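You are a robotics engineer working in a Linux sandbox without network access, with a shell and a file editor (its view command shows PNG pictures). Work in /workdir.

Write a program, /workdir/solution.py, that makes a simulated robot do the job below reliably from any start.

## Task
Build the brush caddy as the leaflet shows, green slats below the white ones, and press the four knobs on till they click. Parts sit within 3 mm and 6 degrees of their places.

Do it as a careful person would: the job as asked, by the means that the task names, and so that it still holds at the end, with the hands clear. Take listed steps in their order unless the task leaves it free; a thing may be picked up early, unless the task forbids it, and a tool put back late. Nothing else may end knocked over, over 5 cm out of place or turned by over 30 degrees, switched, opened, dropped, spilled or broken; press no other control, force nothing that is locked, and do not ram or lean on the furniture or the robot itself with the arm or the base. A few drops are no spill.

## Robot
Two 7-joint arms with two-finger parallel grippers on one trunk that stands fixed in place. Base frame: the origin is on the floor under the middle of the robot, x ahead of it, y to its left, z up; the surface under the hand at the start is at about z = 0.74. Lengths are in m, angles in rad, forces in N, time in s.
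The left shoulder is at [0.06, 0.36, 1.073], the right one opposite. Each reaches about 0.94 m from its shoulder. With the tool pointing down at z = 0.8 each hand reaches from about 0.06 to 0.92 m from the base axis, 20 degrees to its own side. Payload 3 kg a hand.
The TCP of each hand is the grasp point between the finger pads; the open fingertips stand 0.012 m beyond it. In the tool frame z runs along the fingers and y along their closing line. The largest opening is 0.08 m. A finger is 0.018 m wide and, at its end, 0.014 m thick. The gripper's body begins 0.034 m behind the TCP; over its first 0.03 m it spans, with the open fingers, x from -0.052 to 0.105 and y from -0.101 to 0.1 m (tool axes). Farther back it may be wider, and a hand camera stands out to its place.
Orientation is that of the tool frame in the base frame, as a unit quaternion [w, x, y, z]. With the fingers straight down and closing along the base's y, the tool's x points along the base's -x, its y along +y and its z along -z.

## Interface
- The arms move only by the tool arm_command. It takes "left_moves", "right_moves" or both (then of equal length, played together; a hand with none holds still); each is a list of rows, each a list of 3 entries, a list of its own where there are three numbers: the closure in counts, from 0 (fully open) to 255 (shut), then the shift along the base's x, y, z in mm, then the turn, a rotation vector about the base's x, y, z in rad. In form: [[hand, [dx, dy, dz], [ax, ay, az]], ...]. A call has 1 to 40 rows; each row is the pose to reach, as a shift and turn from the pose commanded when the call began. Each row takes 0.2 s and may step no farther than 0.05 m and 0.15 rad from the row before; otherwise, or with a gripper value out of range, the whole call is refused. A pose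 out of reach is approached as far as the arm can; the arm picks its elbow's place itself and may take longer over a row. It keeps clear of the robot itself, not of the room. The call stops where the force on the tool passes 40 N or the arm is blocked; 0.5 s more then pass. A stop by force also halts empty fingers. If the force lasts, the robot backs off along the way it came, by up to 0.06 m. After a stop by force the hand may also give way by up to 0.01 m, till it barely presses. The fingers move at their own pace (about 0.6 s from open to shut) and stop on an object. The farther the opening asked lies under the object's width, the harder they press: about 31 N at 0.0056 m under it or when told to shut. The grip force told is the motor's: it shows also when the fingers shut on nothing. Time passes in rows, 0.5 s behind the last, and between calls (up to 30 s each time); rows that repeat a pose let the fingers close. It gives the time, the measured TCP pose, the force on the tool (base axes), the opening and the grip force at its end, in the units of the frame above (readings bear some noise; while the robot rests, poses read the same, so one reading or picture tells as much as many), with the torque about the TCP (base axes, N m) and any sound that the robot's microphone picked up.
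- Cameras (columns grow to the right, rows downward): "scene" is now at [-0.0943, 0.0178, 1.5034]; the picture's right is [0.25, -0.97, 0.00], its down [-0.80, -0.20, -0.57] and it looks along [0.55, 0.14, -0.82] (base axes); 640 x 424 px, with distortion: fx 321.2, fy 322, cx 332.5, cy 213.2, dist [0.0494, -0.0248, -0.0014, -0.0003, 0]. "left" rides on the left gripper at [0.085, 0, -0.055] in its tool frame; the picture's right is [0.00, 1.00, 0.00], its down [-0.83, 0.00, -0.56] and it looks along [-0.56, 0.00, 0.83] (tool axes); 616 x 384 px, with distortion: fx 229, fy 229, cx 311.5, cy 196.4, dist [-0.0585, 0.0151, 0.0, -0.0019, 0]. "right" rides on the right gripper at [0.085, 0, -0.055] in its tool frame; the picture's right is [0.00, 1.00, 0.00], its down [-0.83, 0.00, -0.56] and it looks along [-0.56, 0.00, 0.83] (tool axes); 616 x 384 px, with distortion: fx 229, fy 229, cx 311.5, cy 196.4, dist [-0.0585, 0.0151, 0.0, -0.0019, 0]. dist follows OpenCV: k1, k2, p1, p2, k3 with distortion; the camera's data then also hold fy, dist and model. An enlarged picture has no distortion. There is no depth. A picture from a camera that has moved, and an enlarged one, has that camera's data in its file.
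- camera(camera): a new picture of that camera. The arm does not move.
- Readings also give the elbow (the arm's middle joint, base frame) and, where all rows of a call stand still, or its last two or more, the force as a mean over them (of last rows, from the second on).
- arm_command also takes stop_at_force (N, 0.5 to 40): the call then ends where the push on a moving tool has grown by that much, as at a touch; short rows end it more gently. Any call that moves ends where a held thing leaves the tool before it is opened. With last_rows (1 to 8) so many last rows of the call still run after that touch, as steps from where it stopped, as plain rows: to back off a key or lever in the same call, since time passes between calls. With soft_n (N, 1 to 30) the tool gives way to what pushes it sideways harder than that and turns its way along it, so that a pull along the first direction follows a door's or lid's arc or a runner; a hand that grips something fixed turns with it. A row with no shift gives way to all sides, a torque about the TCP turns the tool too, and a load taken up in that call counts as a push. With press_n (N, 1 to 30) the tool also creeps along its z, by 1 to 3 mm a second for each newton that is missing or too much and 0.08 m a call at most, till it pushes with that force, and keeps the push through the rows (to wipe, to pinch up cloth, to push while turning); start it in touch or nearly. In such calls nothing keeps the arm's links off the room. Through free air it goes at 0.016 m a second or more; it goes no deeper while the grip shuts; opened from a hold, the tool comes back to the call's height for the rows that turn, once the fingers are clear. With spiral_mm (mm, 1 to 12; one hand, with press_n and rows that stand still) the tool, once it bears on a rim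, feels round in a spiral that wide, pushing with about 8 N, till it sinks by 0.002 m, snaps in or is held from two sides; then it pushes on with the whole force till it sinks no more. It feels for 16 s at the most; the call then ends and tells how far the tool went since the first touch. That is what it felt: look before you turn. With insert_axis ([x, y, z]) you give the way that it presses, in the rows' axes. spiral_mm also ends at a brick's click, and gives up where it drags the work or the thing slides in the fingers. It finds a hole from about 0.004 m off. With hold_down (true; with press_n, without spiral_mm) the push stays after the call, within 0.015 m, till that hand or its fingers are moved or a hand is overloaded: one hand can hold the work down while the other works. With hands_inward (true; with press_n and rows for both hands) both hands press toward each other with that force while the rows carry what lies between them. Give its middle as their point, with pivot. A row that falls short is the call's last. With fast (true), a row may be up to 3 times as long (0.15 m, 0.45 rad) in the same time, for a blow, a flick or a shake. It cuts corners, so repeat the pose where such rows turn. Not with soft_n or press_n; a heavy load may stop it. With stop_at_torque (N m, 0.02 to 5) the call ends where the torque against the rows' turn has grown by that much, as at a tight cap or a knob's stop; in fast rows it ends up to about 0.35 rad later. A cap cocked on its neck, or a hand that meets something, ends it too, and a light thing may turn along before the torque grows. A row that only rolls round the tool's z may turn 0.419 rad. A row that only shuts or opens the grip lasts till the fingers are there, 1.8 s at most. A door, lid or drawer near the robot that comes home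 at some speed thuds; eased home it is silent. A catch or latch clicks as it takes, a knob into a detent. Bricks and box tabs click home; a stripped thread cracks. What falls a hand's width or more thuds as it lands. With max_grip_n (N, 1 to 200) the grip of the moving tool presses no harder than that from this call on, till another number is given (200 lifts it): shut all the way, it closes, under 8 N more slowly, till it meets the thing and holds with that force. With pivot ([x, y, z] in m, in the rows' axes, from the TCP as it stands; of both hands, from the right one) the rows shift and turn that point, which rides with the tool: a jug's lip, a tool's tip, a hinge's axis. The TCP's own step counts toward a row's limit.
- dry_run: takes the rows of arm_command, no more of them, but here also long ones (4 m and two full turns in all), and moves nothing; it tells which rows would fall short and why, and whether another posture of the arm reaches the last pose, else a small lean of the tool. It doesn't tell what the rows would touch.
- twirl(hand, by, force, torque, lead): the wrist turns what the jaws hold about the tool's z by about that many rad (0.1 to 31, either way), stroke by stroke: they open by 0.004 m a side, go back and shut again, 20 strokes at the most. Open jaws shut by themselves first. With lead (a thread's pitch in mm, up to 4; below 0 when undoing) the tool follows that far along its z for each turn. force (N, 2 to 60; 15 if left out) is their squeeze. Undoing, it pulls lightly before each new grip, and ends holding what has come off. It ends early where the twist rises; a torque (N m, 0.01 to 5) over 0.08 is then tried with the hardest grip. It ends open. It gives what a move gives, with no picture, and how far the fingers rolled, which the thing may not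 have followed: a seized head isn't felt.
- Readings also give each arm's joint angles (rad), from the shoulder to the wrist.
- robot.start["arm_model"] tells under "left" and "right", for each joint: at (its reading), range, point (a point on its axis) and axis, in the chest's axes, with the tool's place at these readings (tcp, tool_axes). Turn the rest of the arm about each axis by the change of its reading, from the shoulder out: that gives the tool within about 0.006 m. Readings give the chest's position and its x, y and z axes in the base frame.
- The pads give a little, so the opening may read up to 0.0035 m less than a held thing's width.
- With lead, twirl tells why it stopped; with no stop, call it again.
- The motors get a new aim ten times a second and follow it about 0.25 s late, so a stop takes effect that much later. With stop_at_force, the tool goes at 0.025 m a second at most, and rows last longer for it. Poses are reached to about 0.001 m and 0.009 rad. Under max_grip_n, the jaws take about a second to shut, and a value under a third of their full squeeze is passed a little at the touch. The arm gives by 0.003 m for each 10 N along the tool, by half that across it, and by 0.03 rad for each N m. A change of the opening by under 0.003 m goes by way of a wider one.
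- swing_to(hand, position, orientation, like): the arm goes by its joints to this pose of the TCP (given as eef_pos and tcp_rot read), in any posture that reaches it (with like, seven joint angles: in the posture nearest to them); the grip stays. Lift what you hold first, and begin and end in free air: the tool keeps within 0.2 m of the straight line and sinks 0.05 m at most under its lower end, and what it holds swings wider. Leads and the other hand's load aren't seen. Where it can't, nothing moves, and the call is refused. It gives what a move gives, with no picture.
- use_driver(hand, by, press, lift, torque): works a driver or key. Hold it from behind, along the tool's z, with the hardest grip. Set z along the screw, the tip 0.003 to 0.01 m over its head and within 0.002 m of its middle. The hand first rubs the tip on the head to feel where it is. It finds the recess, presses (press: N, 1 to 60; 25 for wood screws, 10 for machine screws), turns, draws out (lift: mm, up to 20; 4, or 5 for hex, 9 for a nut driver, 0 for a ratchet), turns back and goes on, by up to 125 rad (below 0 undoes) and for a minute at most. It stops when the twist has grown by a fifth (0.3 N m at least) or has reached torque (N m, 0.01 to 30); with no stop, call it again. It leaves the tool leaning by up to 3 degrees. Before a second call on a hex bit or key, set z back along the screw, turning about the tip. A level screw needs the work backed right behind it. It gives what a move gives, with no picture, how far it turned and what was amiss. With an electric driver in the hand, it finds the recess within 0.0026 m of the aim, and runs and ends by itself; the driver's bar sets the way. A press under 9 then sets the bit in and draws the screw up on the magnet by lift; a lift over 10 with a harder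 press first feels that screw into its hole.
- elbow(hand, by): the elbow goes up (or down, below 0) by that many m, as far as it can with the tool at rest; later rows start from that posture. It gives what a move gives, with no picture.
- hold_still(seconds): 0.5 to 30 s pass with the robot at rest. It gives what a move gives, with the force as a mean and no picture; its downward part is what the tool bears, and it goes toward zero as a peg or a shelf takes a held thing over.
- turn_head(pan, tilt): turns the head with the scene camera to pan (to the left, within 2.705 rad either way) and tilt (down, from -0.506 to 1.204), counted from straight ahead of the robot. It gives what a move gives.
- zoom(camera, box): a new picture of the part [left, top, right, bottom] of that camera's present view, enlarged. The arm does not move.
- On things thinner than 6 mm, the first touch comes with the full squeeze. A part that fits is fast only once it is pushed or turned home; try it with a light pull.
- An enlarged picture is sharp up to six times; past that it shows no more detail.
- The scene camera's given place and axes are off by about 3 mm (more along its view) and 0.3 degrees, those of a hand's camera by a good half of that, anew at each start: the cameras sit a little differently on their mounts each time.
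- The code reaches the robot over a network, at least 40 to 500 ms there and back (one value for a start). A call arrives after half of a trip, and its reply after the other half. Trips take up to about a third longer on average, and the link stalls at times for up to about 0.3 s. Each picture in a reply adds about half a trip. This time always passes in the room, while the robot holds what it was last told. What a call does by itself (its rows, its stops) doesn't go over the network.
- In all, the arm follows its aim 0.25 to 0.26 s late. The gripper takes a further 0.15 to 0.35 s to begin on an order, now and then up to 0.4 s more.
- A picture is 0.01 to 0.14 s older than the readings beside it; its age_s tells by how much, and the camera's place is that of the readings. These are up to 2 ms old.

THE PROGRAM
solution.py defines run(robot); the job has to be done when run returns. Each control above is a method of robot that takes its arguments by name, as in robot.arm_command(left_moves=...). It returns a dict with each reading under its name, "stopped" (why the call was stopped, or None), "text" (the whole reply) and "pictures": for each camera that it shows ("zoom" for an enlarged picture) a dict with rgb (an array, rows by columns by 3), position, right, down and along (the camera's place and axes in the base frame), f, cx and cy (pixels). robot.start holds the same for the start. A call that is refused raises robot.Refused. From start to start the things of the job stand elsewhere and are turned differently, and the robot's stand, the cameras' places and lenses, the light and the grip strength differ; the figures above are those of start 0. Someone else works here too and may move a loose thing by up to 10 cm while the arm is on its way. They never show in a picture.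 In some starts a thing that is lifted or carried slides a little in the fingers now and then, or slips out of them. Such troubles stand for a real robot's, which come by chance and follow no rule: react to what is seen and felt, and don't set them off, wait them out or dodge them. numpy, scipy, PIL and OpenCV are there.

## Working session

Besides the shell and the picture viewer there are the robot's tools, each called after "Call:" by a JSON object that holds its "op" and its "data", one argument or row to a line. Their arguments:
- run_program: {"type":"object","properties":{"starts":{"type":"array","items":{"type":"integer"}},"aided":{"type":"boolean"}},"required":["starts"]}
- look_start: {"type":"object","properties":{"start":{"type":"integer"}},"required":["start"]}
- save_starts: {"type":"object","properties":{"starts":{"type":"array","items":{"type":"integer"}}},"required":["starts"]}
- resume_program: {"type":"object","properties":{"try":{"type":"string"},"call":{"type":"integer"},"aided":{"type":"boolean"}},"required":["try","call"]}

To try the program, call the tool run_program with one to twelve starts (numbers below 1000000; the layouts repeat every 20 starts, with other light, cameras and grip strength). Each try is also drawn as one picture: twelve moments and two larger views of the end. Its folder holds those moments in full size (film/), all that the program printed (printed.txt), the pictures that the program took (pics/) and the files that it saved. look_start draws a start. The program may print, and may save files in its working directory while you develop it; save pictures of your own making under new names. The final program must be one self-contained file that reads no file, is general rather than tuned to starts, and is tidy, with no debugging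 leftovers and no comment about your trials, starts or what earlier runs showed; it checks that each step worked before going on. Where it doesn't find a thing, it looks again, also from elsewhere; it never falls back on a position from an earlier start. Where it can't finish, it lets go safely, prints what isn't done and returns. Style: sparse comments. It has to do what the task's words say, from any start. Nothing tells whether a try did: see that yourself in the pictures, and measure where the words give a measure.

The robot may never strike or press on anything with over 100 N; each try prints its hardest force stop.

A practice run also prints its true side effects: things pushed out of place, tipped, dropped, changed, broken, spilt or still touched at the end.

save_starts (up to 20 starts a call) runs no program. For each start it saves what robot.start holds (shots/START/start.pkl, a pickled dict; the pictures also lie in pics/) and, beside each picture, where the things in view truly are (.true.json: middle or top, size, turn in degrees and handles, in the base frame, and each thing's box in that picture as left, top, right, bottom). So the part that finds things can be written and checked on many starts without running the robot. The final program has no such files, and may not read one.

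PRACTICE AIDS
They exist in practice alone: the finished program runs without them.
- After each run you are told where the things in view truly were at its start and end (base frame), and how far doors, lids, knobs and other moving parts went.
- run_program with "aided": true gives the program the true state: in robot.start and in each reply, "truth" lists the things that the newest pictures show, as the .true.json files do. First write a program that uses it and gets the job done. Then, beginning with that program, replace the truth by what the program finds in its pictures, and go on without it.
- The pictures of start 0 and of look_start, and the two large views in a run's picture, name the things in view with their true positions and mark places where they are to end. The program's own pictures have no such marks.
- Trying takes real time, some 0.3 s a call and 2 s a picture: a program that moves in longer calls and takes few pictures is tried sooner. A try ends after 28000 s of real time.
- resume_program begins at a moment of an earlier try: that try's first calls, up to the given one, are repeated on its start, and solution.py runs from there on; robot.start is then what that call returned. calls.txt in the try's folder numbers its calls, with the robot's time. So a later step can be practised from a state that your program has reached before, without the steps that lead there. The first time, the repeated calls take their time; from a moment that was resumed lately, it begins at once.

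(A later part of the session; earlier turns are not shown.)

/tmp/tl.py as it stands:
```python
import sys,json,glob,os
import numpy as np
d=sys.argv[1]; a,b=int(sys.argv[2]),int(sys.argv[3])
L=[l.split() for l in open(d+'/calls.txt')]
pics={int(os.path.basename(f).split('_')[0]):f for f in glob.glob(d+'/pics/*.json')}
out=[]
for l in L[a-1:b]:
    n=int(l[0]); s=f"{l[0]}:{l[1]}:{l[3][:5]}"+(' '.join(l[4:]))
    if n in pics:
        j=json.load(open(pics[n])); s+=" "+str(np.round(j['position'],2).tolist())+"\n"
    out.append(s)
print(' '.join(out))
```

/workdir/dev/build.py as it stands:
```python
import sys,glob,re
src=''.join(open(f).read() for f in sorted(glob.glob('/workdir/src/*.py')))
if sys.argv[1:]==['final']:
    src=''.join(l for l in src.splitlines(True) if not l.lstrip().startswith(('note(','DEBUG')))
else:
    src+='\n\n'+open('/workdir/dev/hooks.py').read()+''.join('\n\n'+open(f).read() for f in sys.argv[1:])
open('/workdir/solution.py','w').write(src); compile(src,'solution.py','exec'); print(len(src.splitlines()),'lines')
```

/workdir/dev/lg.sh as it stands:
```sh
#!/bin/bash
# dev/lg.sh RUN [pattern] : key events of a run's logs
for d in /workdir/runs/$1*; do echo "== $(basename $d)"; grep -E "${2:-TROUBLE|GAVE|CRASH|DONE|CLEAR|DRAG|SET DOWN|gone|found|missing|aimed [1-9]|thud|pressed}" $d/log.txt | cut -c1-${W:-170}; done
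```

```bash
cd /workdir; export OMP_NUM_THREADS=1; python3 dev/build.py; python3 dev/sim.py 59; grep -E "PLAN| ON|meeting|SET DOWN" /tmp/sim59.txt | head -14
```

```text
2506 lines
59 DONE t=1188 cpu=49 routes 104 max 0.6s legs 1.6 none 0 trouble 0 meet 5 drag 3 down 0 oor 0
   80.9 PLAN post [ 0.43 -0.27  0.78] 1.23 ['r3']
   99.5  ON (np.float64(0.4), ['r0'], array([ 92., -58.,  54.]))
  127.5 PLAN post [0.34 0.02 0.78] 1.25 ['l18']
  146.7  ON (np.float64(0.4), ['l0'], array([92., 58., 54.]))
  179.1 PLAN post [ 0.42 -0.44  0.78] 1.71 ['r3']
  196.8  ON (np.float64(0.8), ['r0'], array([-92.,  58.,  54.]))
  228.3 PLAN post [ 0.33 -0.21  0.78] 3.81 ['r9']
  244.5  ON (np.float64(0.6), ['r0'], array([-92., -58.,  54.]))
  275.7 PLAN green long slat [0.34 0.39 0.76] 8.34 ['l34']
  295.7  ON (np.float64(0.0), ['l0'], array([  0., -58.,  33.]))
  325.8 PLAN green short slat [ 0.59 -0.16  0.75] 13.50 ['l460', 'r15']
  342.5  ON (np.float64(12.5), ['l0', 'r146'], array([92.,  0., 33.]))
  342.5   meeting [0.3] [ 0.36 -0.    0.89]
  371.4  ON (np.float64(2.9), ['r0'], array([92.,  0., 33.]))
```

Call:
{"op": "run_program", "data": {
  "starts": [139,148,143,145]
}}

```text
start 139: the program ran to its end; ended at 1492 s after 849 calls; force stops 0; side effects: none; picture: runs/031_start139/film.png
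truly, at the start (base frame, m): caddy floor middle [0.5, 0.1, 0.799], turned -90.0 degrees; grooved post middle [0.342, 0.019, 0.782], turned 147.0 degrees; grooved post middle [0.33, -0.211, 0.782], turned -25.0 degrees; grooved post middle [0.434, -0.276, 0.782], turned -37.0 degrees; grooved post middle [0.418, -0.437, 0.782], turned -162.0 degrees; long slat middle [0.344, 0.394, 0.761], turned 73.0 degrees; long slat middle [0.675, 0.336, 0.746], turned 94.0 degrees; long slat middle [0.49, 0.238, 0.746], turned 177.0 degrees; long slat middle [0.442, 0.378, 0.765], turned -80.0 degrees; short slat middle [0.657, 0.019, 0.746], turned -100.0 degrees; short slat middle [0.59, -0.162, 0.746], turned -141.0 degrees; short slat middle [0.667, -0.295, 0.746], turned -47.0 degrees; short slat middle [0.42, -0.113, 0.765], turned -88.0 degrees; handle board middle [0.605, 0.35, 0.821], turned -90.0 degrees; top rail middle [0.362, 0.212, 0.746], turned -11.0 degrees; top rail middle [0.32, -0.101, 0.746], turned 0.0 degrees
truly, at the end (base frame, m): caddy floor middle [0.502, 0.099, 0.799], turned -90.0 degrees; grooved post middle [0.559, 0.007, 0.794], turned 90.0 degrees; grooved post middle [0.444, 0.192, 0.794], turned -90.0 degrees; grooved post middle [0.444, 0.008, 0.794], turned -1.0 degrees; grooved post middle [0.56, 0.191, 0.794], turned -180.0 degrees; long slat middle [0.444, 0.1, 0.773], turned -90.0 degrees; long slat middle [0.56, 0.099, 0.773], turned -90.0 degrees; long slat middle [0.56, 0.099, 0.815], turned -90.0 degrees; long slat middle [0.444, 0.1, 0.815], turned -90.0 degrees; short slat middle [0.502, 0.191, 0.773], turned 0.0 degrees; short slat middle [0.501, 0.007, 0.773], turned 0.0 degrees; short slat middle [0.502, 0.191, 0.815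], turned -180.0 degrees; short slat middle [0.502, 0.007, 0.815], turned -1.0 degrees; handle board middle [0.502, 0.1, 0.818], turned -90.0 degrees; top rail middle [0.503, 0.192, 0.843], turned -90.0 degrees; top rail middle [0.502, 0.008, 0.843], turned -90.0 degrees
Taking stock because the right hand did not get through.
Taking stock because the knob is not where it was.

start 148: the program ran to its end; ended at 1210 s after 709 calls; force stops 0; side effects: none; picture: runs/031_start148/film.png
truly, at the start (base frame, m): caddy floor middle [0.476, 0.102, 0.799], turned -84.0 degrees; grooved post middle [0.565, -0.299, 0.782], turned -126.0 degrees; grooved post middle [0.491, -0.401, 0.782], turned 64.0 degrees; grooved post middle [0.732, -0.131, 0.782], turned 69.0 degrees; grooved post middle [0.258, -0.268, 0.782], turned -1.0 degrees; long slat middle [0.286, 0.308, 0.746], turned 168.0 degrees; long slat middle [0.435, 0.357, 0.765], turned -92.0 degrees; long slat middle [0.481, 0.355, 0.765], turned -92.0 degrees; long slat middle [0.389, 0.358, 0.765], turned -92.0 degrees; short slat middle [0.457, -0.225, 0.746], turned 81.0 degrees; short slat middle [0.612, -0.127, 0.746], turned 166.0 degrees; short slat middle [0.267, -0.115, 0.746], turned 18.0 degrees; short slat middle [0.411, -0.381, 0.746], turned 81.0 degrees; handle board middle [0.554, 0.336, 0.821], turned -91.0 degrees; top rail middle [0.32, 0.172, 0.746], turned -153.0 degrees; top rail middle [0.275, 0.008, 0.746], turned 0.0 degrees
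truly, at the end (base frame, m): caddy floor middle [0.478, 0.101, 0.799], turned -84.0 degrees; grooved post middle [0.43, 0.003, 0.794], turned 6.0 degrees; grooved post middle [0.41, 0.186, 0.794], turned -84.0 degrees; grooved post middle [0.546, 0.015, 0.794], turned 96.0 degrees; grooved post middle [0.526, 0.198, 0.794], turned -174.0 degrees; long slat middle [0.536, 0.107, 0.773], turned -84.0 degrees; long slat middle [0.42, 0.095, 0.773], turned 96.0 degrees; long slat middle [0.537, 0.107, 0.815], turned -84.0 degrees; long slat middle [0.421, 0.094, 0.815], turned 96.0 degrees; short slat middle [0.488, 0.009, 0.773], turned -174.0 degrees; short slat middle [0.468, 0.192, 0.773], turned 6.0 degrees; short slat middle [0.468, 0.192, 0.815], turned -174.0 degrees; short slat middle [0.489, 0.009, 0.815], turned -174.0 degrees; handle board middle [0.478, 0.1, 0.818], turned -84.0 degrees; top rail middle [0.489, 0.009, 0.843], turned 96.0 degrees; top rail middle [0.469, 0.193, 0.843], turned 96.0 degrees
Taking stock because the right hand did not get through.

start 143: the program ran to its end; ended at 1250 s after 719 calls; force stops 0; side effects: none; picture: runs/031_start143/film.png
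truly, at the start (base frame, m): caddy floor middle [0.462, 0.116, 0.799], turned -88.0 degrees; grooved post middle [0.587, 0.022, 0.782], turned -65.0 degrees; grooved post middle [0.544, -0.235, 0.782], turned -162.0 degrees; grooved post middle [0.296, -0.29, 0.782], turned -93.0 degrees; grooved post middle [0.471, -0.222, 0.782], turned 117.0 degrees; long slat middle [0.385, 0.39, 0.765], turned -87.0 degrees; long slat middle [0.476, 0.395, 0.765], turned -87.0 degrees; long slat middle [0.657, 0.167, 0.746], turned 127.0 degrees; long slat middle [0.431, 0.392, 0.765], turned -87.0 degrees; short slat middle [0.397, -0.216, 0.746], turned 107.0 degrees; short slat middle [0.325, -0.062, 0.746], turned 92.0 degrees; short slat middle [0.66, 0.002, 0.746], turned 104.0 degrees; short slat middle [0.658, -0.137, 0.746], turned -105.0 degrees; handle board middle [0.612, 0.359, 0.821], turned -118.0 degrees; top rail middle [0.327, 0.356, 0.746], turned 5.0 degrees; top rail middle [0.322, 0.157, 0.746], turned 180.0 degrees
truly, at the end (base frame, m): caddy floor middle [0.46, 0.118, 0.799], turned -89.0 degrees; grooved post middle [0.52, 0.027, 0.794], turned 91.0 degrees; grooved post middle [0.517, 0.211, 0.794], turned -179.0 degrees; grooved post middle [0.4, 0.209, 0.794], turned -89.0 degrees; grooved post middle [0.404, 0.025, 0.794], turned 3.0 degrees; long slat middle [0.402, 0.117, 0.773], turned 91.0 degrees; long slat middle [0.518, 0.119, 0.773], turned 91.0 degrees; long slat middle [0.518, 0.119, 0.815], turned -89.0 degrees; long slat middle [0.401, 0.118, 0.815], turned 91.0 degrees; short slat middle [0.462, 0.027, 0.773], turned -179.0 degrees; short slat middle [0.459, 0.21, 0.773], turned -179.0 degrees; short slat middle [0.462,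 0.026, 0.815], turned -179.0 degrees; short slat middle [0.458, 0.21, 0.815], turned 1.0 degrees; handle board middle [0.46, 0.118, 0.818], turned 91.0 degrees; top rail middle [0.458, 0.21, 0.843], turned 91.0 degrees; top rail middle [0.463, 0.026, 0.843], turned 91.0 degrees
Taking stock because the white short slat is not where it was.

start 145: the program ran to its end; ended at 1769 s after 954 calls; force stops 0; side effects: none; picture: runs/031_start145/film.png
truly, at the start (base frame, m): caddy floor middle [0.444, 0.115, 0.799], turned -93.0 degrees; grooved post middle [0.556, 0.035, 0.782], turned -101.0 degrees; grooved post middle [0.474, -0.346, 0.782], turned 111.0 degrees; grooved post middle [0.533, -0.212, 0.782], turned 160.0 degrees; grooved post middle [0.33, -0.198, 0.782], turned 172.0 degrees; long slat middle [0.292, 0.319, 0.746], turned 83.0 degrees; long slat middle [0.438, 0.36, 0.765], turned -87.0 degrees; long slat middle [0.484, 0.363, 0.765], turned -87.0 degrees; long slat middle [0.221, 0.276, 0.746], turned -89.0 degrees; short slat middle [0.379, -0.124, 0.765], turned -88.0 degrees; short slat middle [0.466, -0.042, 0.746], turned -7.0 degrees; short slat middle [0.598, 0.18, 0.746], turned 109.0 degrees; short slat middle [0.608, -0.052, 0.746], turned -125.0 degrees; handle board middle [0.559, 0.349, 0.821], turned -99.0 degrees; top rail middle [0.332, 0.111, 0.746], turned 2.0 degrees; top rail middle [0.305, -0.057, 0.746], turned -9.0 degrees
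truly, at the end (base frame, m): caddy floor middle [0.448, 0.116, 0.799], turned -95.0 degrees; grooved post middle [0.498, 0.019, 0.794], turned 85.0 degrees; grooved post middle [0.383, 0.029, 0.794], turned -5.0 degrees; grooved post middle [0.514, 0.203, 0.794], turned 175.0 degrees; grooved post middle [0.399, 0.212, 0.794], turned -95.0 degrees; long slat middle [0.506, 0.111, 0.773], turned 85.0 degrees; long slat middle [0.39, 0.12, 0.773], turned 85.0 degrees; long slat middle [0.507, 0.11, 0.815], turned 85.0 degrees; long slat middle [0.391, 0.12, 0.815], turned 85.0 degrees; short slat middle [0.44, 0.024, 0.773], turned 175.0 degrees; short slat middle [0.456, 0.207, 0.773], turned 175.0 degrees; short slat middle [0.457, 0.207, 0.815], turned -5.0 degrees; short slat middle [0.44, 0.024, 0.815], turned 174.0 degrees; handle board middle [0.448, 0.115, 0.818], turned 85.0 degrees; top rail middle [0.456, 0.207, 0.843], turned -95.0 degrees; top rail middle [0.44, 0.024, 0.843], turned 85.0 degrees
Taking stock because the green long slat slipped out of the left hand.
```

```bash
cd /workdir; W=170 dev/lg.sh 031 'TROUBLE|GAVE|DONE|REFUSED'; for s in 139 148; do echo == $s; grep -n -B12 -A2 "did not get through" runs/031_start$s/log.txt | cut -c1-220; done
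```

```text
== 031_start139
  700.3 c390 p85   REFUSED right [0.32 0.3  0.96] 3 [ 1.24  0.58 -0.02  1.55 -0.19  0.96  1.32]
  702.9 c391 p85   REFUSED right [0.32 0.3  0.96] 2 [ 1.24  0.58 -0.02  1.55 -0.19  0.96  1.32]
  704.5 c392 p85   REFUSED right [0.32 0.3  0.96] 1 [ 1.24  0.58 -0.02  1.55 -0.19  0.96  1.32]
  705.8 c393 p85   REFUSED right [0.32 0.3  0.96] 0 [ 1.24  0.58 -0.02  1.55 -0.19  0.96  1.32]
 1088.7 c600 p128   REFUSED right [0.39 0.04 1.11] 3 [ 0.9  -0.28  0.04  2.4  -0.53  0.66  1.04]
 1088.7 c600 p128   REFUSED right [0.34 0.05 1.06] 2 [ 0.95 -0.28  0.07  2.51 -0.64  0.61  1.25]
 1090.7 c601 p128   REFUSED right [0.34 0.05 1.06] 1 [ 0.95 -0.28  0.07  2.51 -0.64  0.61  1.25]
 1091.8 c602 p128   REFUSED right [0.39 0.04 1.11] 2 [ 0.9  -0.28  0.04  2.4  -0.53  0.66  1.04]
 1091.8 c602 p128   REFUSED right [0.37 0.05 1.09] 1 [ 0.92 -0.28  0.06  2.46 -0.58  0.64  1.14]
 1093.0 c603 p128   REFUSED right [0.39 0.04 1.11] 1 [ 0.9  -0.28  0.04  2.4  -0.53  0.66  1.04]
 1094.1 c604 p128 TROUBLE the right hand did not get through 
 1353.5 c763 p162 TROUBLE the knob is not where it was 
 1488.1 c838 p181 DONE
== 031_start143
  686.4 c378 p83 TROUBLE the white short slat is not where it was 
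 1027.2 c574 p129   REFUSED right [0.32 0.25 0.87] 3 [ 1.21  0.77 -0.02  1.4  -0.12  1.29 -0.32]
 1029.1 c575 p129   REFUSED right [0.32 0.25 0.87] 2 [ 1.21  0.77 -0.02  1.4  -0.12  1.29 -0.32]
 1030.4 c576 p129   REFUSED right [0.32 0.25 0.87] 1 [ 1.21  0.77 -0.02  1.4  -0.12  1.29 -0.32]
 1031.4 c577 p129   REFUSED right [0.32 0.25 0.87] 0 [ 1.21  0.77 -0.02  1.4  -0.12  1.29 -0.32]
 1244.4 c713 p155 DONE
== 031_start145
  336.9 c168 p41 TROUBLE the green long slat slipped out of the left hand 
  409.0 c208 p52   REFUSED right [0.29 0.27 0.87] 3 [ 1.23  0.61 -0.    1.71 -0.    0.82 -0.23]
  411.9 c209 p52   REFUSED right [0.29 0.27 0.87] 2 [ 1.23  0.61 -0.    1.71 -0.    0.82 -0.23]
  413.6 c210 p52   REFUSED right [0.29 0.27 0.87] 1 [ 1.23  0.61 -0.    1.71 -0.    0.82 -0.23]
  415.0 c211 p52   REFUSED right [0.29 0.27 0.87] 0 [ 1.23  0.61 -0.    1.71 -0.    0.82 -0.23]
  422.0 c215 p53   REFUSED right [0.29 0.29 0.93] 3 [ 1.22  0.5   0.01  1.8   0.06  0.68 -3.41]
  422.0 c215 p53   REFUSED right [0.29 0.28 0.86] 2 [ 1.08  0.63  0.16  1.75 -0.13  0.7  -1.73]
  427.7 c216 p53   REFUSED right [0.29 0.28 0.86] 1 [ 1.08  0.63  0.16  1.75 -0.13  0.7  -1.73]
  429.3 c217 p53   REFUSED right [0.29 0.28 0.86] 0 [ 1.08  0.63  0.16  1.75 -0.13  0.7  -1.73]
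  433.6 c218 p53   REFUSED right [0.29 0.29 0.93] 2 [ 1.22  0.5   0.01  1.8   0.06  0.68 -3.41]
  433.6 c218 p53   REFUSED right [0.29 0.29 0.89] 1 [ 1.15  0.56  0.08  1.77 -0.04  0.69 -2.57]
  433.6 c218 p53   REFUSED right [0.29 0.28 0.88] 0 [ 1.12  0.6   0.12  1.76 -0.09  0.69 -2.15]
  467.6 c230 p55   REFUSED right [0.65 0.29 0.98] 3 [0.71 0.93 0.16 1.13 0.67 0.45 0.32]
 1765.7 c941 p190 DONE
== 031_start148
  765.8 c424 p94   REFUSED right [0.48 0.19 0.95] 3 [ 0.84  0.75  0.03  1.24  0.22  1.42 -2.44]
  912.2 c511 p112   REFUSED right [0.38 0.02 1.11] 3 [ 0.86 -0.38  0.06  2.51 -0.46  0.59  0.87]
  912.2 c511 p112   REFUSED right [0.33 0.03 1.06] 2 [ 0.91 -0.38  0.09  2.62 -0.59  0.53  1.1 ]
  914.4 c512 p112   REFUSED right [0.33 0.03 1.06] 1 [ 0.91 -0.38  0.09  2.62 -0.59  0.53  1.1 ]
  915.6 c513 p112   REFUSED right [0.38 0.02 1.11] 2 [ 0.86 -0.38  0.06  2.51 -0.46  0.59  0.87]
  915.6 c513 p112   REFUSED right [0.35 0.03 1.09] 1 [ 0.89 -0.38  0.07  2.56 -0.52  0.56  0.98]
  916.7 c514 p112   REFUSED right [0.38 0.02 1.11] 1 [ 0.86 -0.38  0.06  2.51 -0.46  0.59  0.87]
  917.8 c515 p112 TROUBLE the right hand did not get through 
 1206.3 c701 p150 DONE
== 139
417- 1076.5 c596 p127    > arm_command {'soft_n': 30, 'stop_at_force': 4} row 33 (left hand): the force on the tool changed by as much as  | None [[-0.2, -0.3, 0.0]]
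418- 1083.9 c596 p127   down 0.53 of 0.00 [-0.2 -0.3  0. ] [0.   0.01 0.01] 
419- 1088.7 c600 p128   caddy d[0.1 0.1 0. ] r[-0. -0. -0.] 0.74
420- 1088.7 c600 p128   seated d[0.  0.1 0.8] r[-0.1 -0.  -0.4] 0.80
421- 1088.7 c600 p128 PLAN top rail [ 0.32 -0.1   0.75] 3.15 ['l342']
422- 1088.7 c600 p128   REFUSED right [0.39 0.04 1.11] 3 [ 0.9  -0.28  0.04  2.4  -0.53  0.66  1.04]
423- 1088.7 c600 p128   REFUSED right [0.34 0.05 1.06] 2 [ 0.95 -0.28  0.07  2.51 -0.64  0.61  1.25]
424- 1090.7 c601 p128   REFUSED right [0.34 0.05 1.06] 1 [ 0.95 -0.28  0.07  2.51 -0.64  0.61  1.25]
425- 1091.8 c602 p128   REFUSED right [0.39 0.04 1.11] 2 [ 0.9  -0.28  0.04  2.4  -0.53  0.66  1.04]
426- 1091.8 c602 p128   REFUSED right [0.37 0.05 1.09] 1 [ 0.92 -0.28  0.06  2.46 -0.58  0.64  1.14]
427- 1093.0 c603 p128   REFUSED right [0.39 0.04 1.11] 1 [ 0.9  -0.28  0.04  2.4  -0.53  0.66  1.04]
428- 1094.1 c604 p128   swing right [0.39 0.04 1.11] off 101.54 0.00 dq 0.30
429: 1094.1 c604 p128 TROUBLE the right hand did not get through 
430- 1096.8 c605 p128   swing left [0.28 0.56 1.12] off 0.92 0.14 dq 0.02
431- 1098.2 c606 p128   swing right [0.42 0.05 1.14] off 1.30 0.38 dq 0.03
== 148
368-  900.3 c507 p111    > arm_command {'soft_n': 30, 'stop_at_force': 4} row 33 (left hand): the force on the tool changed by as much as  | None [[-0.5, 0.5, 0.2]]
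369-  907.6 c507 p111   down 0.49 of 0.00 [-0.5  0.5  0.2] [0.05 0.   0.04] 
370-  912.2 c511 p112   caddy d[ 0.1 -0.1  0. ] r[ 0.   0.  -0.1] 0.76
371-  912.2 c511 p112   seated d[ 0. -0.  0.] r[0.1 0.  0. ] 0.81
372-  912.2 c511 p112 PLAN top rail [0.28 0.01 0.75] 4.01 ['l576']
373-  912.2 c511 p112   REFUSED right [0.38 0.02 1.11] 3 [ 0.86 -0.38  0.06  2.51 -0.46  0.59  0.87]
374-  912.2 c511 p112   REFUSED right [0.33 0.03 1.06] 2 [ 0.91 -0.38  0.09  2.62 -0.59  0.53  1.1 ]
375-  914.4 c512 p112   REFUSED right [0.33 0.03 1.06] 1 [ 0.91 -0.38  0.09  2.62 -0.59  0.53  1.1 ]
376-  915.6 c513 p112   REFUSED right [0.38 0.02 1.11] 2 [ 0.86 -0.38  0.06  2.51 -0.46  0.59  0.87]
377-  915.6 c513 p112   REFUSED right [0.35 0.03 1.09] 1 [ 0.89 -0.38  0.07  2.56 -0.52  0.56  0.98]
378-  916.7 c514 p112   REFUSED right [0.38 0.02 1.11] 1 [ 0.86 -0.38  0.06  2.51 -0.46  0.59  0.87]
379-  917.8 c515 p112   swing right [0.38 0.02 1.11] off 98.59 0.67 dq 0.32
380:  917.8 c515 p112 TROUBLE the right hand did not get through 
381-  920.5 c516 p112   swing left [0.28 0.56 1.12] off 1.57 0.40 dq 0.02
382-  921.5 c517 p112   swing right [0.31 0.03 1.08] off 0.83 0.00 dq 0.02
```

```bash
cd /workdir; grep -E "PLAN| ON|meeting|SET DOWN" runs/031_start139/log.txt | head -12 | cut -c1-160
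```

```text
  144.3 c70 p22 PLAN post [ 0.43 -0.28  0.78] 1.23 ['r3']
  171.1 c80 p24  ON (0.4, ['r0'], array([ 92., -58.,  54.]))
  198.9 c94 p27 PLAN post [0.34 0.02 0.78] 1.23 ['l13']
  217.5 c104 p29  ON (0.4, ['l0'], array([92., 58., 54.]))
  248.6 c121 p32 PLAN post [ 0.42 -0.44  0.78] 1.75 ['r3']
  256.4 c126 p33 PLAN post [ 0.42 -0.44  0.78] 1.91 ['r16']
  271.4 c134 p35  ON (0.9, ['r0'], array([-92.,  58.,  54.]))
  299.7 c149 p38 PLAN post [ 0.33 -0.21  0.78] 3.84 ['r9']
  314.8 c159 p40  ON (0.6, ['r0'], array([-92., -58.,  54.]))
  343.7 c174 p43 PLAN green long slat [0.34 0.39 0.76] 7.72 ['l34']
  363.3 c185 p45  ON (0.0, ['l0'], array([  0., -58.,  33.]))
  391.9 c200 p48 PLAN green short slat [ 0.59 -0.16  0.75] 13.50 ['l204', 'r271']
```

```bash
cd /workdir; grep -A4 -E "^#60[2-4] " runs/031_start139/replies.txt | cut -c1-700; grep -B8 -A8 "knob is not where" runs/031_start139/log.txt | cut -c1-200; echo; grep -B6 -A10 "slat is not where" runs/031_start143/log.txt | cut -c1-200
```

```text
#602 arm_command {'right_moves': 6}
clock: 1091.8
left_eef_pos: [0.5012, 0.1061, 0.929]
left_tcp_rot: [0.001, 0.707, 0.707, 0.001]
left_wrist_force: [0.0, 0.5, -0.8]
--
#603 arm_command {'right_moves': 6}
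clock: 1093.0
left_eef_pos: [0.5012, 0.1061, 0.9291]
left_tcp_rot: [0.001, 0.707, 0.707, 0.001]
left_wrist_force: [-0.5, -0.2, 0.9]
--
#604 arm_command {'right_moves': 6}
clock: 1094.1
left_eef_pos: [0.5011, 0.1061, 0.9291]
left_tcp_rot: [0.001, 0.707, 0.707, 0.001]
left_wrist_force: [-0.3, 0.4, 0.4]
 1339.6 c753 p160   down -0.11 of 0.00 [-1.4 -0.7 -2.2] [0.02 0.06 0.04] snap
 1339.6 c754 p160    > arm_command {'soft_n': 30, 'stop_at_force': 8} row 6 (right hand): the force on the tool changed by as much as  | None [[-0.1, 0.1, 1.1]]
 1341.3 c754 p160   pressed -0.11 [-0.1  0.1  1.1] snap
 1346.0 c758 p161   caddy d[ 0.3 -0.6  0. ] r[ 0.  -0.   0.2] 0.76
 1346.0 c758 p161 PLAN knob [0.29 0.19 0.75] 4.84 ['r91']
 1349.7 c760 p161   swing right [ 0.45 -0.05  1.1 ] off 0.91 0.16 dq 0.02
 1352.4 c761 p161   swing right [0.29 0.19 0.8 ] off 0.93 0.45 dq 0.01
 1353.5 c763 p162   spot knob 0.40 0.51 d[-3.9 -8.5 -0. ] r[-0.  0. -0.]
 1353.5 c763 p162 TROUBLE the knob is not where it was 
 1356.7 c764 p162   swing right [ 0.45 -0.05  1.1 ] off 1.23 0.21 dq 0.02
 1359.7 c765 p162   swing right [ 0.28 -0.56  1.12] off 0.50 0.41 dq 0.02
 1362.1 c766 p162   swing left [0.38 0.44 1.09] off 0.87 0.20 dq 0.00
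 1365.8 c769 p163   swing left [0.64 0.44 1.09] off 1.24 0.17 dq 0.04
 1369.3 c772 p164   swing left [0.64 0.16 1.09] off 1.53 0.08 dq 0.01
 1373.7 c775 p165   swing left [0.38 0.16 1.09] off 1.18 0.15 dq 0.01
 1377.7 c778 p166   swing left [0.28 0.56 1.12] off 1.49 0.34 dq 0.02
 1380.1 c779 p166   swing right [ 0.38 -0.44  1.09] off 0.71 0.11 dq 0.01

  669.6 c373 p82   caddy d[0.4 0.8 0. ] r[ 0.   0.  -0.2] 0.77
  669.6 c373 p82   seated d[-0.  -0.   0.7] r[ 0.   0.  -0.3] 0.98
  669.6 c373 p82 PLAN white short slat [ 0.66 -0.14  0.75] 9.14 ['r508', 'l399']
  682.3 c375 p82   swing right [ 0.45 -0.05  1.1 ] off 1.01 0.18 dq 0.04
  685.4 c376 p82   swing right [ 0.65 -0.17  0.8 ] off 0.74 0.21 dq 0.02
  686.4 c378 p83   spot white short slat 0.32 0.56 d[ 13.   -0.  -11.5] r[-0.  -2.9  0. ]
  686.4 c378 p83 TROUBLE the white short slat is not where it was 
  689.1 c379 p83   swing right [ 0.5 -0.4  1.1] off 1.02 0.43 dq 0.02
  692.1 c380 p83   swing right [ 0.28 -0.56  1.12] off 1.25 0.28 dq 0.02
  694.7 c381 p83   swing left [0.44 0.46 1.09] off 1.40 0.24 dq 0.00
  698.6 c384 p84   swing left [0.7  0.46 1.09] off 1.34 0.42 dq 0.03
  701.1 c387 p85   swing left [0.7  0.18 1.09] off 2.10 0.54 dq 0.01
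  705.9 c390 p86   swing left [0.44 0.18 1.09] off 0.69 0.29 dq 0.08
  709.6 c393 p87   swing left [0.28 0.56 1.12] off 1.41 0.30 dq 0.02
  712.2 c394 p87   swing right [ 0.44 -0.46  1.09] off 1.08 0.24 dq 0.01
  716.1 c397 p88   swing right [ 0.7  -0.46  1.09] off 1.48 0.30 dq 0.03
  719.4 c400 p89   swing right [ 0.7  -0.18  1.09] off 1.46 0.15 dq 0.02
```

```bash
cd /workdir; cat dev/sim3.py; cat dev/gen.py | head -60
```

```text
# dry run on generated layouts: python3 dev/sim3.py N..
import sys; ARGS=sys.argv[1:]
exec(open('/workdir/dev/sim.py').read().split("if __name__")[0]); exec(open('/workdir/dev/gen.py').read())
for arg in ARGS:
    S=int(arg)%20+40; rng=np.random.default_rng(int(arg)); LOG.clear(); ROUTES=[]; BOT=Bot(rec(S)['start']); t0=time.time()
    def identify(views,wanted,known): return [] if known else generate(int(arg))
    job=Job(BOT); BOT.arms=job.arms
    try: job.build(); end='DONE'
    except Trouble as e: end='GAVE UP '+str(e)
    except Exception: end=traceback.format_exc()
    open(f'/tmp/sim{arg}.txt','w').write('\n'.join(LOG)); n=lambda w:sum(w in l for l in LOG)
    pickle.dump([(t.shape.name,t.colour,t.T) for t in job.things],open(f'/tmp/end{arg}.pkl','wb'))
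    print('R',arg,end,f"t={BOT.t:.0f} cpu={time.time()-t0:.0f} trouble {n('TROUBLE')} meet {n('meeting')} drag {n('DRAG')} down {n('SET DOWN')} shove {n('SHOVE')} oor {n('OUT OF')}",flush=True)
ALL={s:load(s) for s in range(40,60)}
def anchor(th): return np.mean([t.T[:3,3] for t in th if t.shape in (RACK,HOLDER)],0)*[1,1,0]
def islo(t,th): return t.shape in GRIPS and t.shape is not HANDLE and not (t.shape in (LONG,SHORT) and rack_of(t,th))
POOL=collections.defaultdict(list)
for s,th in ALL.items():
    for t in th:
        if islo(t,th): POOL[t.shape].append(shifted(t.T,-anchor(th)))
def spin(T,c,a,d): return shifted(turn(Z,a)@shifted(T,-c*[1,1,0]),c*[1,1,0]+np.r_[d,0])
def generate(seed):
    r=np.random.default_rng(seed)
    while 1:
        base=load(40+r.integers(20)); A=anchor(base); move=np.r_[r.normal(0,0.02,2),0]
        groups=[]
        for t in base:
            if t.shape in (LEAFLET,FLOOR): groups.append([t])
            if t.shape is HOLDER: groups.append([t]+[x for x in base if x.shape is HANDLE])
            if t.shape is RACK: groups.append([t]+[x for x in base if x.shape in (LONG,SHORT) and rack_of(x,base) is t])
        loose=[t for t in base if islo(t,base)]; out=[]
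        for g in groups:
            for _ in range(50):
                sh=g[0].shape; a=r.normal(0,{LEAFLET:4,FLOOR:25,HOLDER:7,RACK:6}[sh]); d=move[:2]+r.normal(0,0.02 if sh in (LEAFLET,FLOOR) else 0.012,2)
                n=[Thing(t.shape,t.colour,spin(t.T,g[0].T[:3,3],a,d)) for t in g]
                if not out or hulls(n).gap(obstacles(out))>0.012: out+=n; break
            else: break
        else:
            if not 0.41<next(t for t in out if t.shape is FLOOR).T[0,3]<0.68: continue
            for t in sorted(loose,key=lambda t:-t.shape.radius):
                for _ in range(400):
                    T=shifted(POOL[t.shape][r.integers(len(POOL[t.shape]))],A+move); c=apply(T,t.shape.middle[None])[0]
                    n=Thing(t.shape,t.colour,spin(T,c,r.normal(0,15),r.normal(0,0.02,2))); c=n.centre()
                    least={POST:13,KNOB:19}.get(t.shape,r.choice([4,10,10,15]))*MM
                    flat=Thing(n.shape,n.colour,shifted(n.T,0.03*Z))
                    if 0.21<c[0]<0.9 and abs(c[1])<0.58 and min(n.hull().gap(obstacles(out)),flat.hull().gap(obstacles(out)))>least: out.append(n); break
                else: break
            else: return out
```

```bash
cd /workdir; sed -n '/^#604 /,/^#605 /p' runs/031_start139/replies.txt | cut -c1-500; grep -E "found|doubtful" runs/031_start139/log.txt | tail -3 | cut -c1-200;  grep -E "found|doubtful" runs/031_start143/log.txt | tail -3 | cut -c1-200
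```

```text
#604 arm_command {'right_moves': 6}
clock: 1094.1
left_eef_pos: [0.5011, 0.1061, 0.9291]
left_tcp_rot: [0.001, 0.707, 0.707, 0.001]
left_wrist_force: [-0.3, 0.4, 0.4]
left_torque: [-0.01, -0.01, 0.01]
left_grip_width: 0.0186
left_gripper_force: 0.0
left_joint angles: [0.433, 0.098, 0.089, 2.354, -0.016, 0.689, -1.038]
left_elbow: [0.158, 0.3097, 1.3812]
right_eef_pos: [0.3196, 0.0492, 1.0421]
right_tcp_rot: [0.262, -0.125, 0.956, 0.033]
right_wrist_force: [-1.6, -0.5, -0.1]
right_torque: [0.0, 0.02, -0.03]
right_grip_width: 0.0411
right_gripper_force: 0.0
right_joint angles: [1.0, -0.278, 0.063, 2.562, -0.693, 0.583, 1.337]
right_elbow: [0.0546, -0.3642, 1.3996]
right hand out of reach, approached as far as the arm can: row 2 (row 2: the arm would meet the other arm; short by 0.02 m and 0.0 rad)
right joints allow a turn about the tool's z of: [0.0, -0.175]
chest position: [-0.0, -0.0, 1.073]
chest axes: [[1.0, 0.0, 0.0], [0.0, 1.0, 0.0], [0.0, 0.0, 1.0]]
head pan, tilt: [0.033, 0.922]
#605 swing_to {'hand': 'left', 'position': [0.28, 0.56, 1.12], 'orientation': [0.0, 0.0, 1.0, 0.0], 'like': [-0.7382828047917647, -0.8506378089771064, -2.16246751877128e-05, 2.6749178758538474, 7.668837008854084e-05, 1.3176179004239588, -0.7385078159571483]}
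  112.7 c61 p19   found [array([0.68, 0.31, 0.75])] green long slat [0.68 0.34 0.75] [0. 1. 0.] 0.76; green short slat [ 0.59 -0.16  0.75] [ 0.  1. -0.] 0.63; post [0.34 0.03 0.78] [-0. -0.  1.] 0.43;
  144.3 c70 p22   found [array([0.34, 0.02, 0.78])] post [0.34 0.02 0.78] [ 0. -0.  1.] 0.80;
 1411.2 c800 p173   found [array([0.28, 0.19, 0.75])] knob [0.37 0.18 0.75] [ 0. -0.  1.] 0.71;
   95.2 c52 p16   doubtful rack [0.45 0.39 0.75] 0.57
   95.2 c52 p16   found [] rack [0.45 0.39 0.75] [-0. -0.  1.] 0.57;
  740.4 c414 p94   found [array([ 0.65, -0.12,  0.75])] white short slat [ 0.62 -0.21  0.75] [0. 1. 0.] 0.71;
```

```bash
cd /workdir; sed -n 516,528p runs/030_start143/calls.txt; echo; sed -n 668,682p runs/030_start145/calls.txt; cat > solution.py <<'E'
def run(robot):
    print(robot.start["text"])
E
```

```text
516 998.2 s swing_to
517 1002.3 s swing_to
518 1003.3 s hold_still
519 1003.4 s zoom
520 1007.1 s arm_command
521 1008.5 s arm_command
522 1010.7 s arm_command
523 1012.1 s arm_command
524 1013.2 s hold_still
525 1013.2 s zoom
526 1016.6 s arm_command
527 1019.1 s swing_to
528 1022.1 s swing_to

668 1347.1 s zoom
669 1352.4 s swing_to
670 1355.7 s swing_to
671 1356.9 s arm_command
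672 1360.8 s swing_to
673 1362.5 s swing_to
674 1363.7 s hold_still
675 1363.9 s zoom
676 1368.1 s arm_command
677 1370.0 s arm_command
678 1373.7 s arm_command
679 1375.5 s swing_to
680 1379.2 s swing_to
681 1381.9 s swing_to
682 1383.1 s hold_still
```

Call:
{"op": "resume_program", "data": {
  "try": "030_start143",
  "call": 522
}}

```text
start 143: the program ran to its end; ended at 1011 s after 0 calls; force stops 1, the hardest at 40 N; side effects: cd rail1 is still touched; picture: runs/032_start143/film.png
truly, at the start (base frame, m): caddy floor middle [0.462, 0.116, 0.799], turned -88.0 degrees; grooved post middle [0.587, 0.022, 0.782], turned -65.0 degrees; grooved post middle [0.544, -0.235, 0.782], turned -162.0 degrees; grooved post middle [0.296, -0.29, 0.782], turned -93.0 degrees; grooved post middle [0.471, -0.222, 0.782], turned 117.0 degrees; long slat middle [0.385, 0.39, 0.765], turned -87.0 degrees; long slat middle [0.476, 0.395, 0.765], turned -87.0 degrees; long slat middle [0.657, 0.167, 0.746], turned 127.0 degrees; long slat middle [0.431, 0.392, 0.765], turned -87.0 degrees; short slat middle [0.397, -0.216, 0.746], turned 107.0 degrees; short slat middle [0.325, -0.062, 0.746], turned 92.0 degrees; short slat middle [0.66, 0.002, 0.746], turned 104.0 degrees; short slat middle [0.658, -0.137, 0.746], turned -105.0 degrees; handle board middle [0.612, 0.359, 0.821], turned -118.0 degrees; top rail middle [0.327, 0.356, 0.746], turned 5.0 degrees; top rail middle [0.322, 0.157, 0.746], turned 180.0 degrees
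truly, at the end (base frame, m): caddy floor middle [0.462, 0.115, 0.799], turned -88.0 degrees; grooved post middle [0.523, 0.025, 0.794], turned 92.0 degrees; grooved post middle [0.517, 0.209, 0.794], turned -178.0 degrees; grooved post middle [0.401, 0.206, 0.794], turned -87.0 degrees; grooved post middle [0.406, 0.022, 0.794], turned 2.0 degrees; long slat middle [0.404, 0.114, 0.773], turned 92.0 degrees; long slat middle [0.52, 0.117, 0.773], turned 92.0 degrees; long slat middle [0.52, 0.117, 0.815], turned -89.0 degrees; long slat middle [0.404, 0.113, 0.815], turned 91.0 degrees; short slat middle [0.465, 0.024, 0.773], turned -179.0 degrees; short slat middle [0.465, 0.024, 0.815], turned -178.0 degrees; short slat middle [0.46, 0.207, 0.815], turned -178.0 degrees; handle board middle [0.462, 0.115, 0.818], turned 91.0 degrees; top rail middle [0.459, 0.208, 0.843], turned 92.0 degrees; top rail middle [0.321, 0.176, 0.746], turned 180.0 degrees; ball knob middle [0.714, -0.231, 0.75], turned 151.0 degrees
clock: 1010.7
left_eef_pos: [0.2801, 0.5602, 1.1203]
left_tcp_rot: [0.001, 0.001, 1.0, 0.0]
left_wrist_force: [0.2, 0.4, -0.8]
left_torque: [0.01, 0.01, 0.0]
left_grip_width: 0.0189
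left_gripper_force: 0.0
left_joint angles: [-0.709, -0.852, -0.024, 2.674, -0.017, 1.316, -0.723]
left_elbow: [-0.0786, 0.2438, 1.3428]
right_eef_pos: [0.3212, 0.1895, 0.7641]
right_tcp_rot: [0.0, 0.004, 1.0, 0.0]
right_wrist_force: [0.2, 0.6, 0.3]
right_torque: [0.01, -0.01, -0.01]
right_grip_width: 0.0198
right_gripper_force: 0.0
right_joint angles: [1.129, 0.677, -0.002, 1.96, 0.002, 0.504, 1.136]
right_elbow: [0.1727, -0.1239, 1.2694]
right joints allow a turn about the tool's z of: [1.571, -5.411]
chest position: [-0.0001, -0.0001, 1.073]
chest axes: [[1.0, 0.0, 0.0], [0.0, 1.0, 0.0], [0.0, 0.0, 1.0]]
head pan, tilt: [-0.016, 0.916]
stops so far: 1, the hardest at 40 N
stopped in row 9 (right hand): the force on the tool passed its limit at 40 N (the readings are from after the stop); the commanded pose is now the measured one
```

View /workdir/runs/032_start143/film.png

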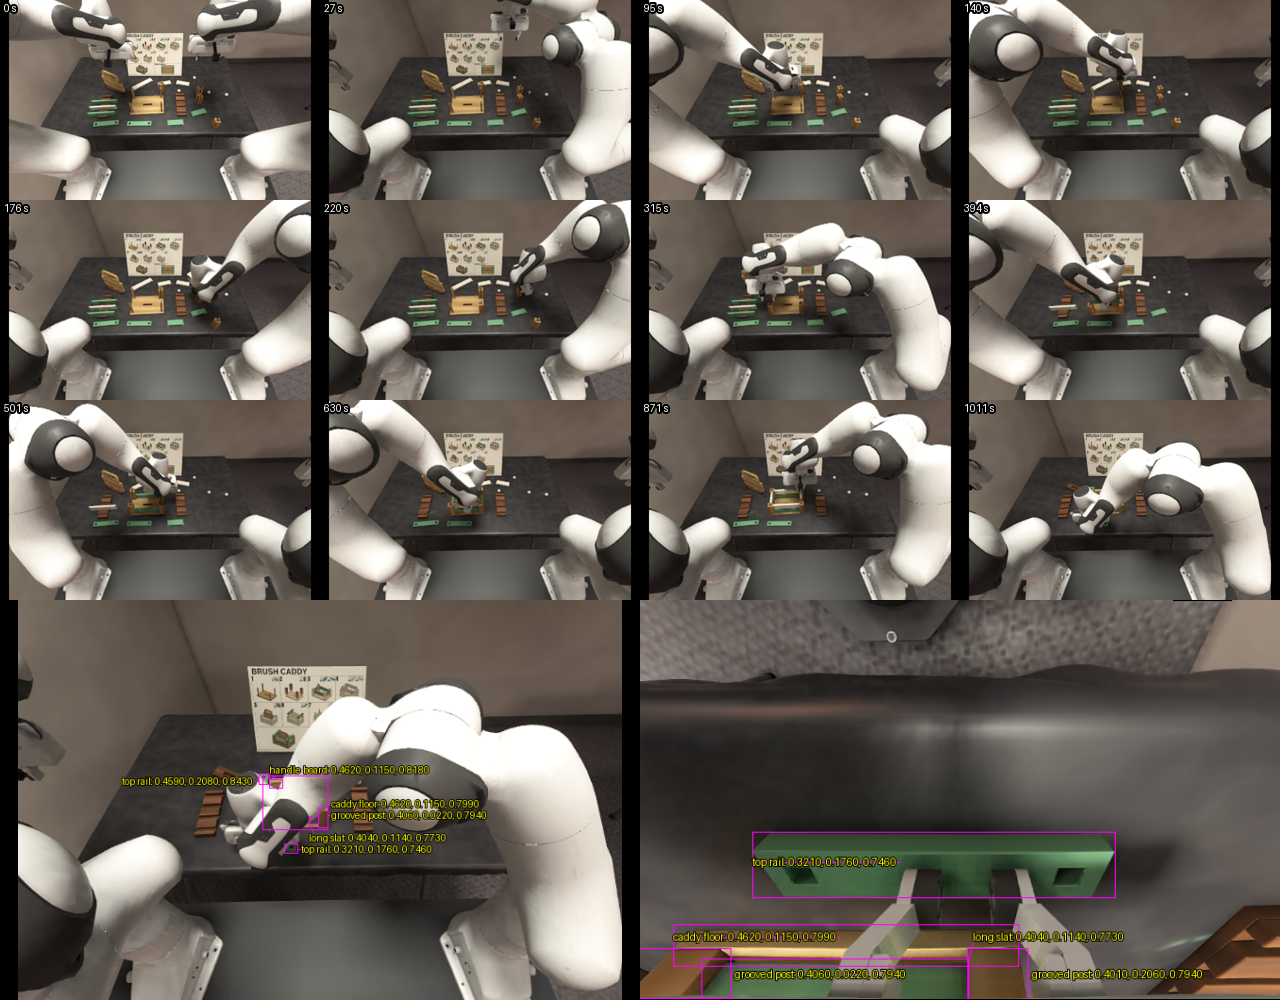

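```bash
cd /workdir; cp /tmp/solution_v10_final.py solution.py; grep -A14 "DRAG top rail" runs/031_start143/log.txt | cut -c1-220 | head -40; grep -A22 "DRAG top rail" runs/031_start145/log.txt | cut -c1-220 | head -40
```

```text
  987.8 c548 p124 DRAG top rail [0.32 0.16 0.75] (8.3896116794558, [('right', array([0.32, 0.22]))])
  993.1 c550 p124   swing right [ 0.45 -0.05  1.1 ] off 0.61 0.25 dq 0.03
  997.2 c551 p124   swing right [0.32 0.16 0.82] off 0.74 0.38 dq 0.01
  998.2 c553 p125   spot top rail 0.91 1.00 d[0.8 3.  0. ] r[0.  0.  0.3]
  998.2 c553 p125 CRAMPED 0.61
  998.2 c553 p125 DRAG top rail [0.32 0.16 0.75] (8.219994964363254, [('right', array([0.32, 0.22]))])
  998.2 c554 p126   spot top rail 0.88 1.00 d[0.2 0.1 0. ] r[ 0.  0. -0.]
 1002.9 c556 p126    > arm_command {'soft_n': 30, 'stop_at_force': 3} row 4 (right hand): the force on the tool changed by as much as  | None [[0.7, 0.2, 0.4]]
 1007.2 c557 p126   stroke 12 None [ 0.6 -1.3  6.5] d[-0.3  0.3  0.1] r[0.1 0.1 0. ]
 1009.6 c560 p127   dragged 0.75 d[11.7  0.3 -0. ] r[-0.  -0.  -0.3]
 1011.5 c562 p127    > arm_command {'soft_n': 30, 'stop_at_force': 3} row 5 (right hand): the force on the tool changed by as much as  | None [[-0.9, 0.1, -0.8]]
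 1014.3 c563 p127   stroke 4 None [ 0.2 -0.1  4.1] d[-0.3  0.1 -0. ] r[0.1 0.1 0.3]
 1016.7 c566 p128   dragged 0.73 d[ 3.9 -0.  -0. ] r[ 0.  0. -0.]
 1018.2 c568 p128    > arm_command {'soft_n': 30, 'stop_at_force': 3} row 6 (right hand): the force on the tool changed by as much as  | None [[-0.7, -0.5, 0.8]]
 1020.5 c569 p128   stroke 1 None [ 0.6 -1.1  2. ] d[-0.3 -0.1  0.1] r[-0.1  0.   0. ]
 1022.9 c572 p129   dragged 0.73 d[1.4 0.2 0. ] r[ 0.  0. -0.]
 1025.8 c573 p129 PLAN top rail [0.32 0.22 0.75] 10.96 ['r630']
 1027.2 c574 p129   REFUSED right [0.32 0.25 0.87] 3 [ 1.21  0.77 -0.02  1.4  -0.12  1.29 -0.32]
 1029.1 c575 p129   REFUSED right [0.32 0.25 0.87] 2 [ 1.21  0.77 -0.02  1.4  -0.12  1.29 -0.32]
 1030.4 c576 p129   REFUSED right [0.32 0.25 0.87] 1 [ 1.21  0.77 -0.02  1.4  -0.12  1.29 -0.32]
 1467.0 c775 p161 DRAG top rail [0.33 0.11 0.75] (11.524486753094584, [('right', array([0.27, 0.13]))])
 1470.5 c776 p161   swing left [0.4  0.15 0.89] off 0.79 0.11 dq 0.17
 1473.7 c777 p161   swing left [0.28 0.56 1.12] off 1.14 0.37 dq 0.02
 1477.5 c779 p161   swing right [ 0.5 -0.4  1.1] off 0.60 0.17 dq 0.00
 1480.3 c780 p161   swing right [0.3  0.07 0.87] off 1.02 0.31 dq 0.11
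 1481.5 c781 p161   swing right [0.33 0.07 0.81] off 0.62 0.18 dq 0.03
 1482.7 c783 p162   spot top rail 0.90 0.91 d[-1.2 -0.6  0. ] r[ 0.   0.  -0.5]
 1486.0 c785 p162    > arm_command {'soft_n': 30, 'stop_at_force': 3} row 5 (right hand): the force on the tool changed by as much as  | None [[0.5, -0.5, -0.2]]
 1490.6 c786 p162   stroke 12 None [ 0.8 -0.5  2.8] d[0.4 0.1 0.2] r[ 0.   0.2 -0. ]
 1493.5 c789 p163   dragged 0.84 d[1.5 5.6 0. ] r[ 0.  0. -3.]
 1495.8 c791 p163    > arm_command {'soft_n': 30, 'stop_at_force': 3} row 4 (right hand): the force on the tool changed by as much as  | None [[-0.4, 0.1, -0.6]]
 1498.7 c792 p163   stroke 4 None [0.8 0.5 1.4] d[-0.2 -0.4 -0.1] r[-0.   0.2 -0.1]
 1501.3 c795 p164   dragged 0.82 d[-0.1  0.9  0. ] r[-0.   0.  -0.9]
 1503.8 c796 p164 PLAN top rail [0.27 0.13 0.75] 9.86 ['r629']
 1506.7 c798 p164   swing right [0.27 0.09 0.85] off 0.52 0.00 dq 0.04
 1508.8 c799 p164   swing right [0.27 0.16 0.82] off 0.40 0.32 dq 0.03
 1510.0 c801 p165   spot top rail 0.95 0.99 d[1.2 0.3 0. ] r[-0.   0.  -0.1]
 1517.6 c804 p166   spot top rail 0.85 0.99 d[-0.1 -0.   0. ] r[ 0.  0. -0.]
 1519.2 c805 p166   closed 29.30 [-0.2 -0.8  0.7] d[-0.1 -0.1  0. ] r[ 0.  -0.1 -0.1]
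 1522.7 c806 p166  ON (0.6, ['r0'], array([ 92.,   0., 103.]))
 1524.0 c807 p166   swing right [0.27 0.16 0.87] off 0.51 0.00 dq 0.06
 1526.9 c808 p166   swing right [0.33 0.32 0.88] off 0.71 0.16 dq 0.01
 1528.9 c809 p166   swing right [0.48 0.21 0.93] off 1.90 0.13 dq 0.04
```

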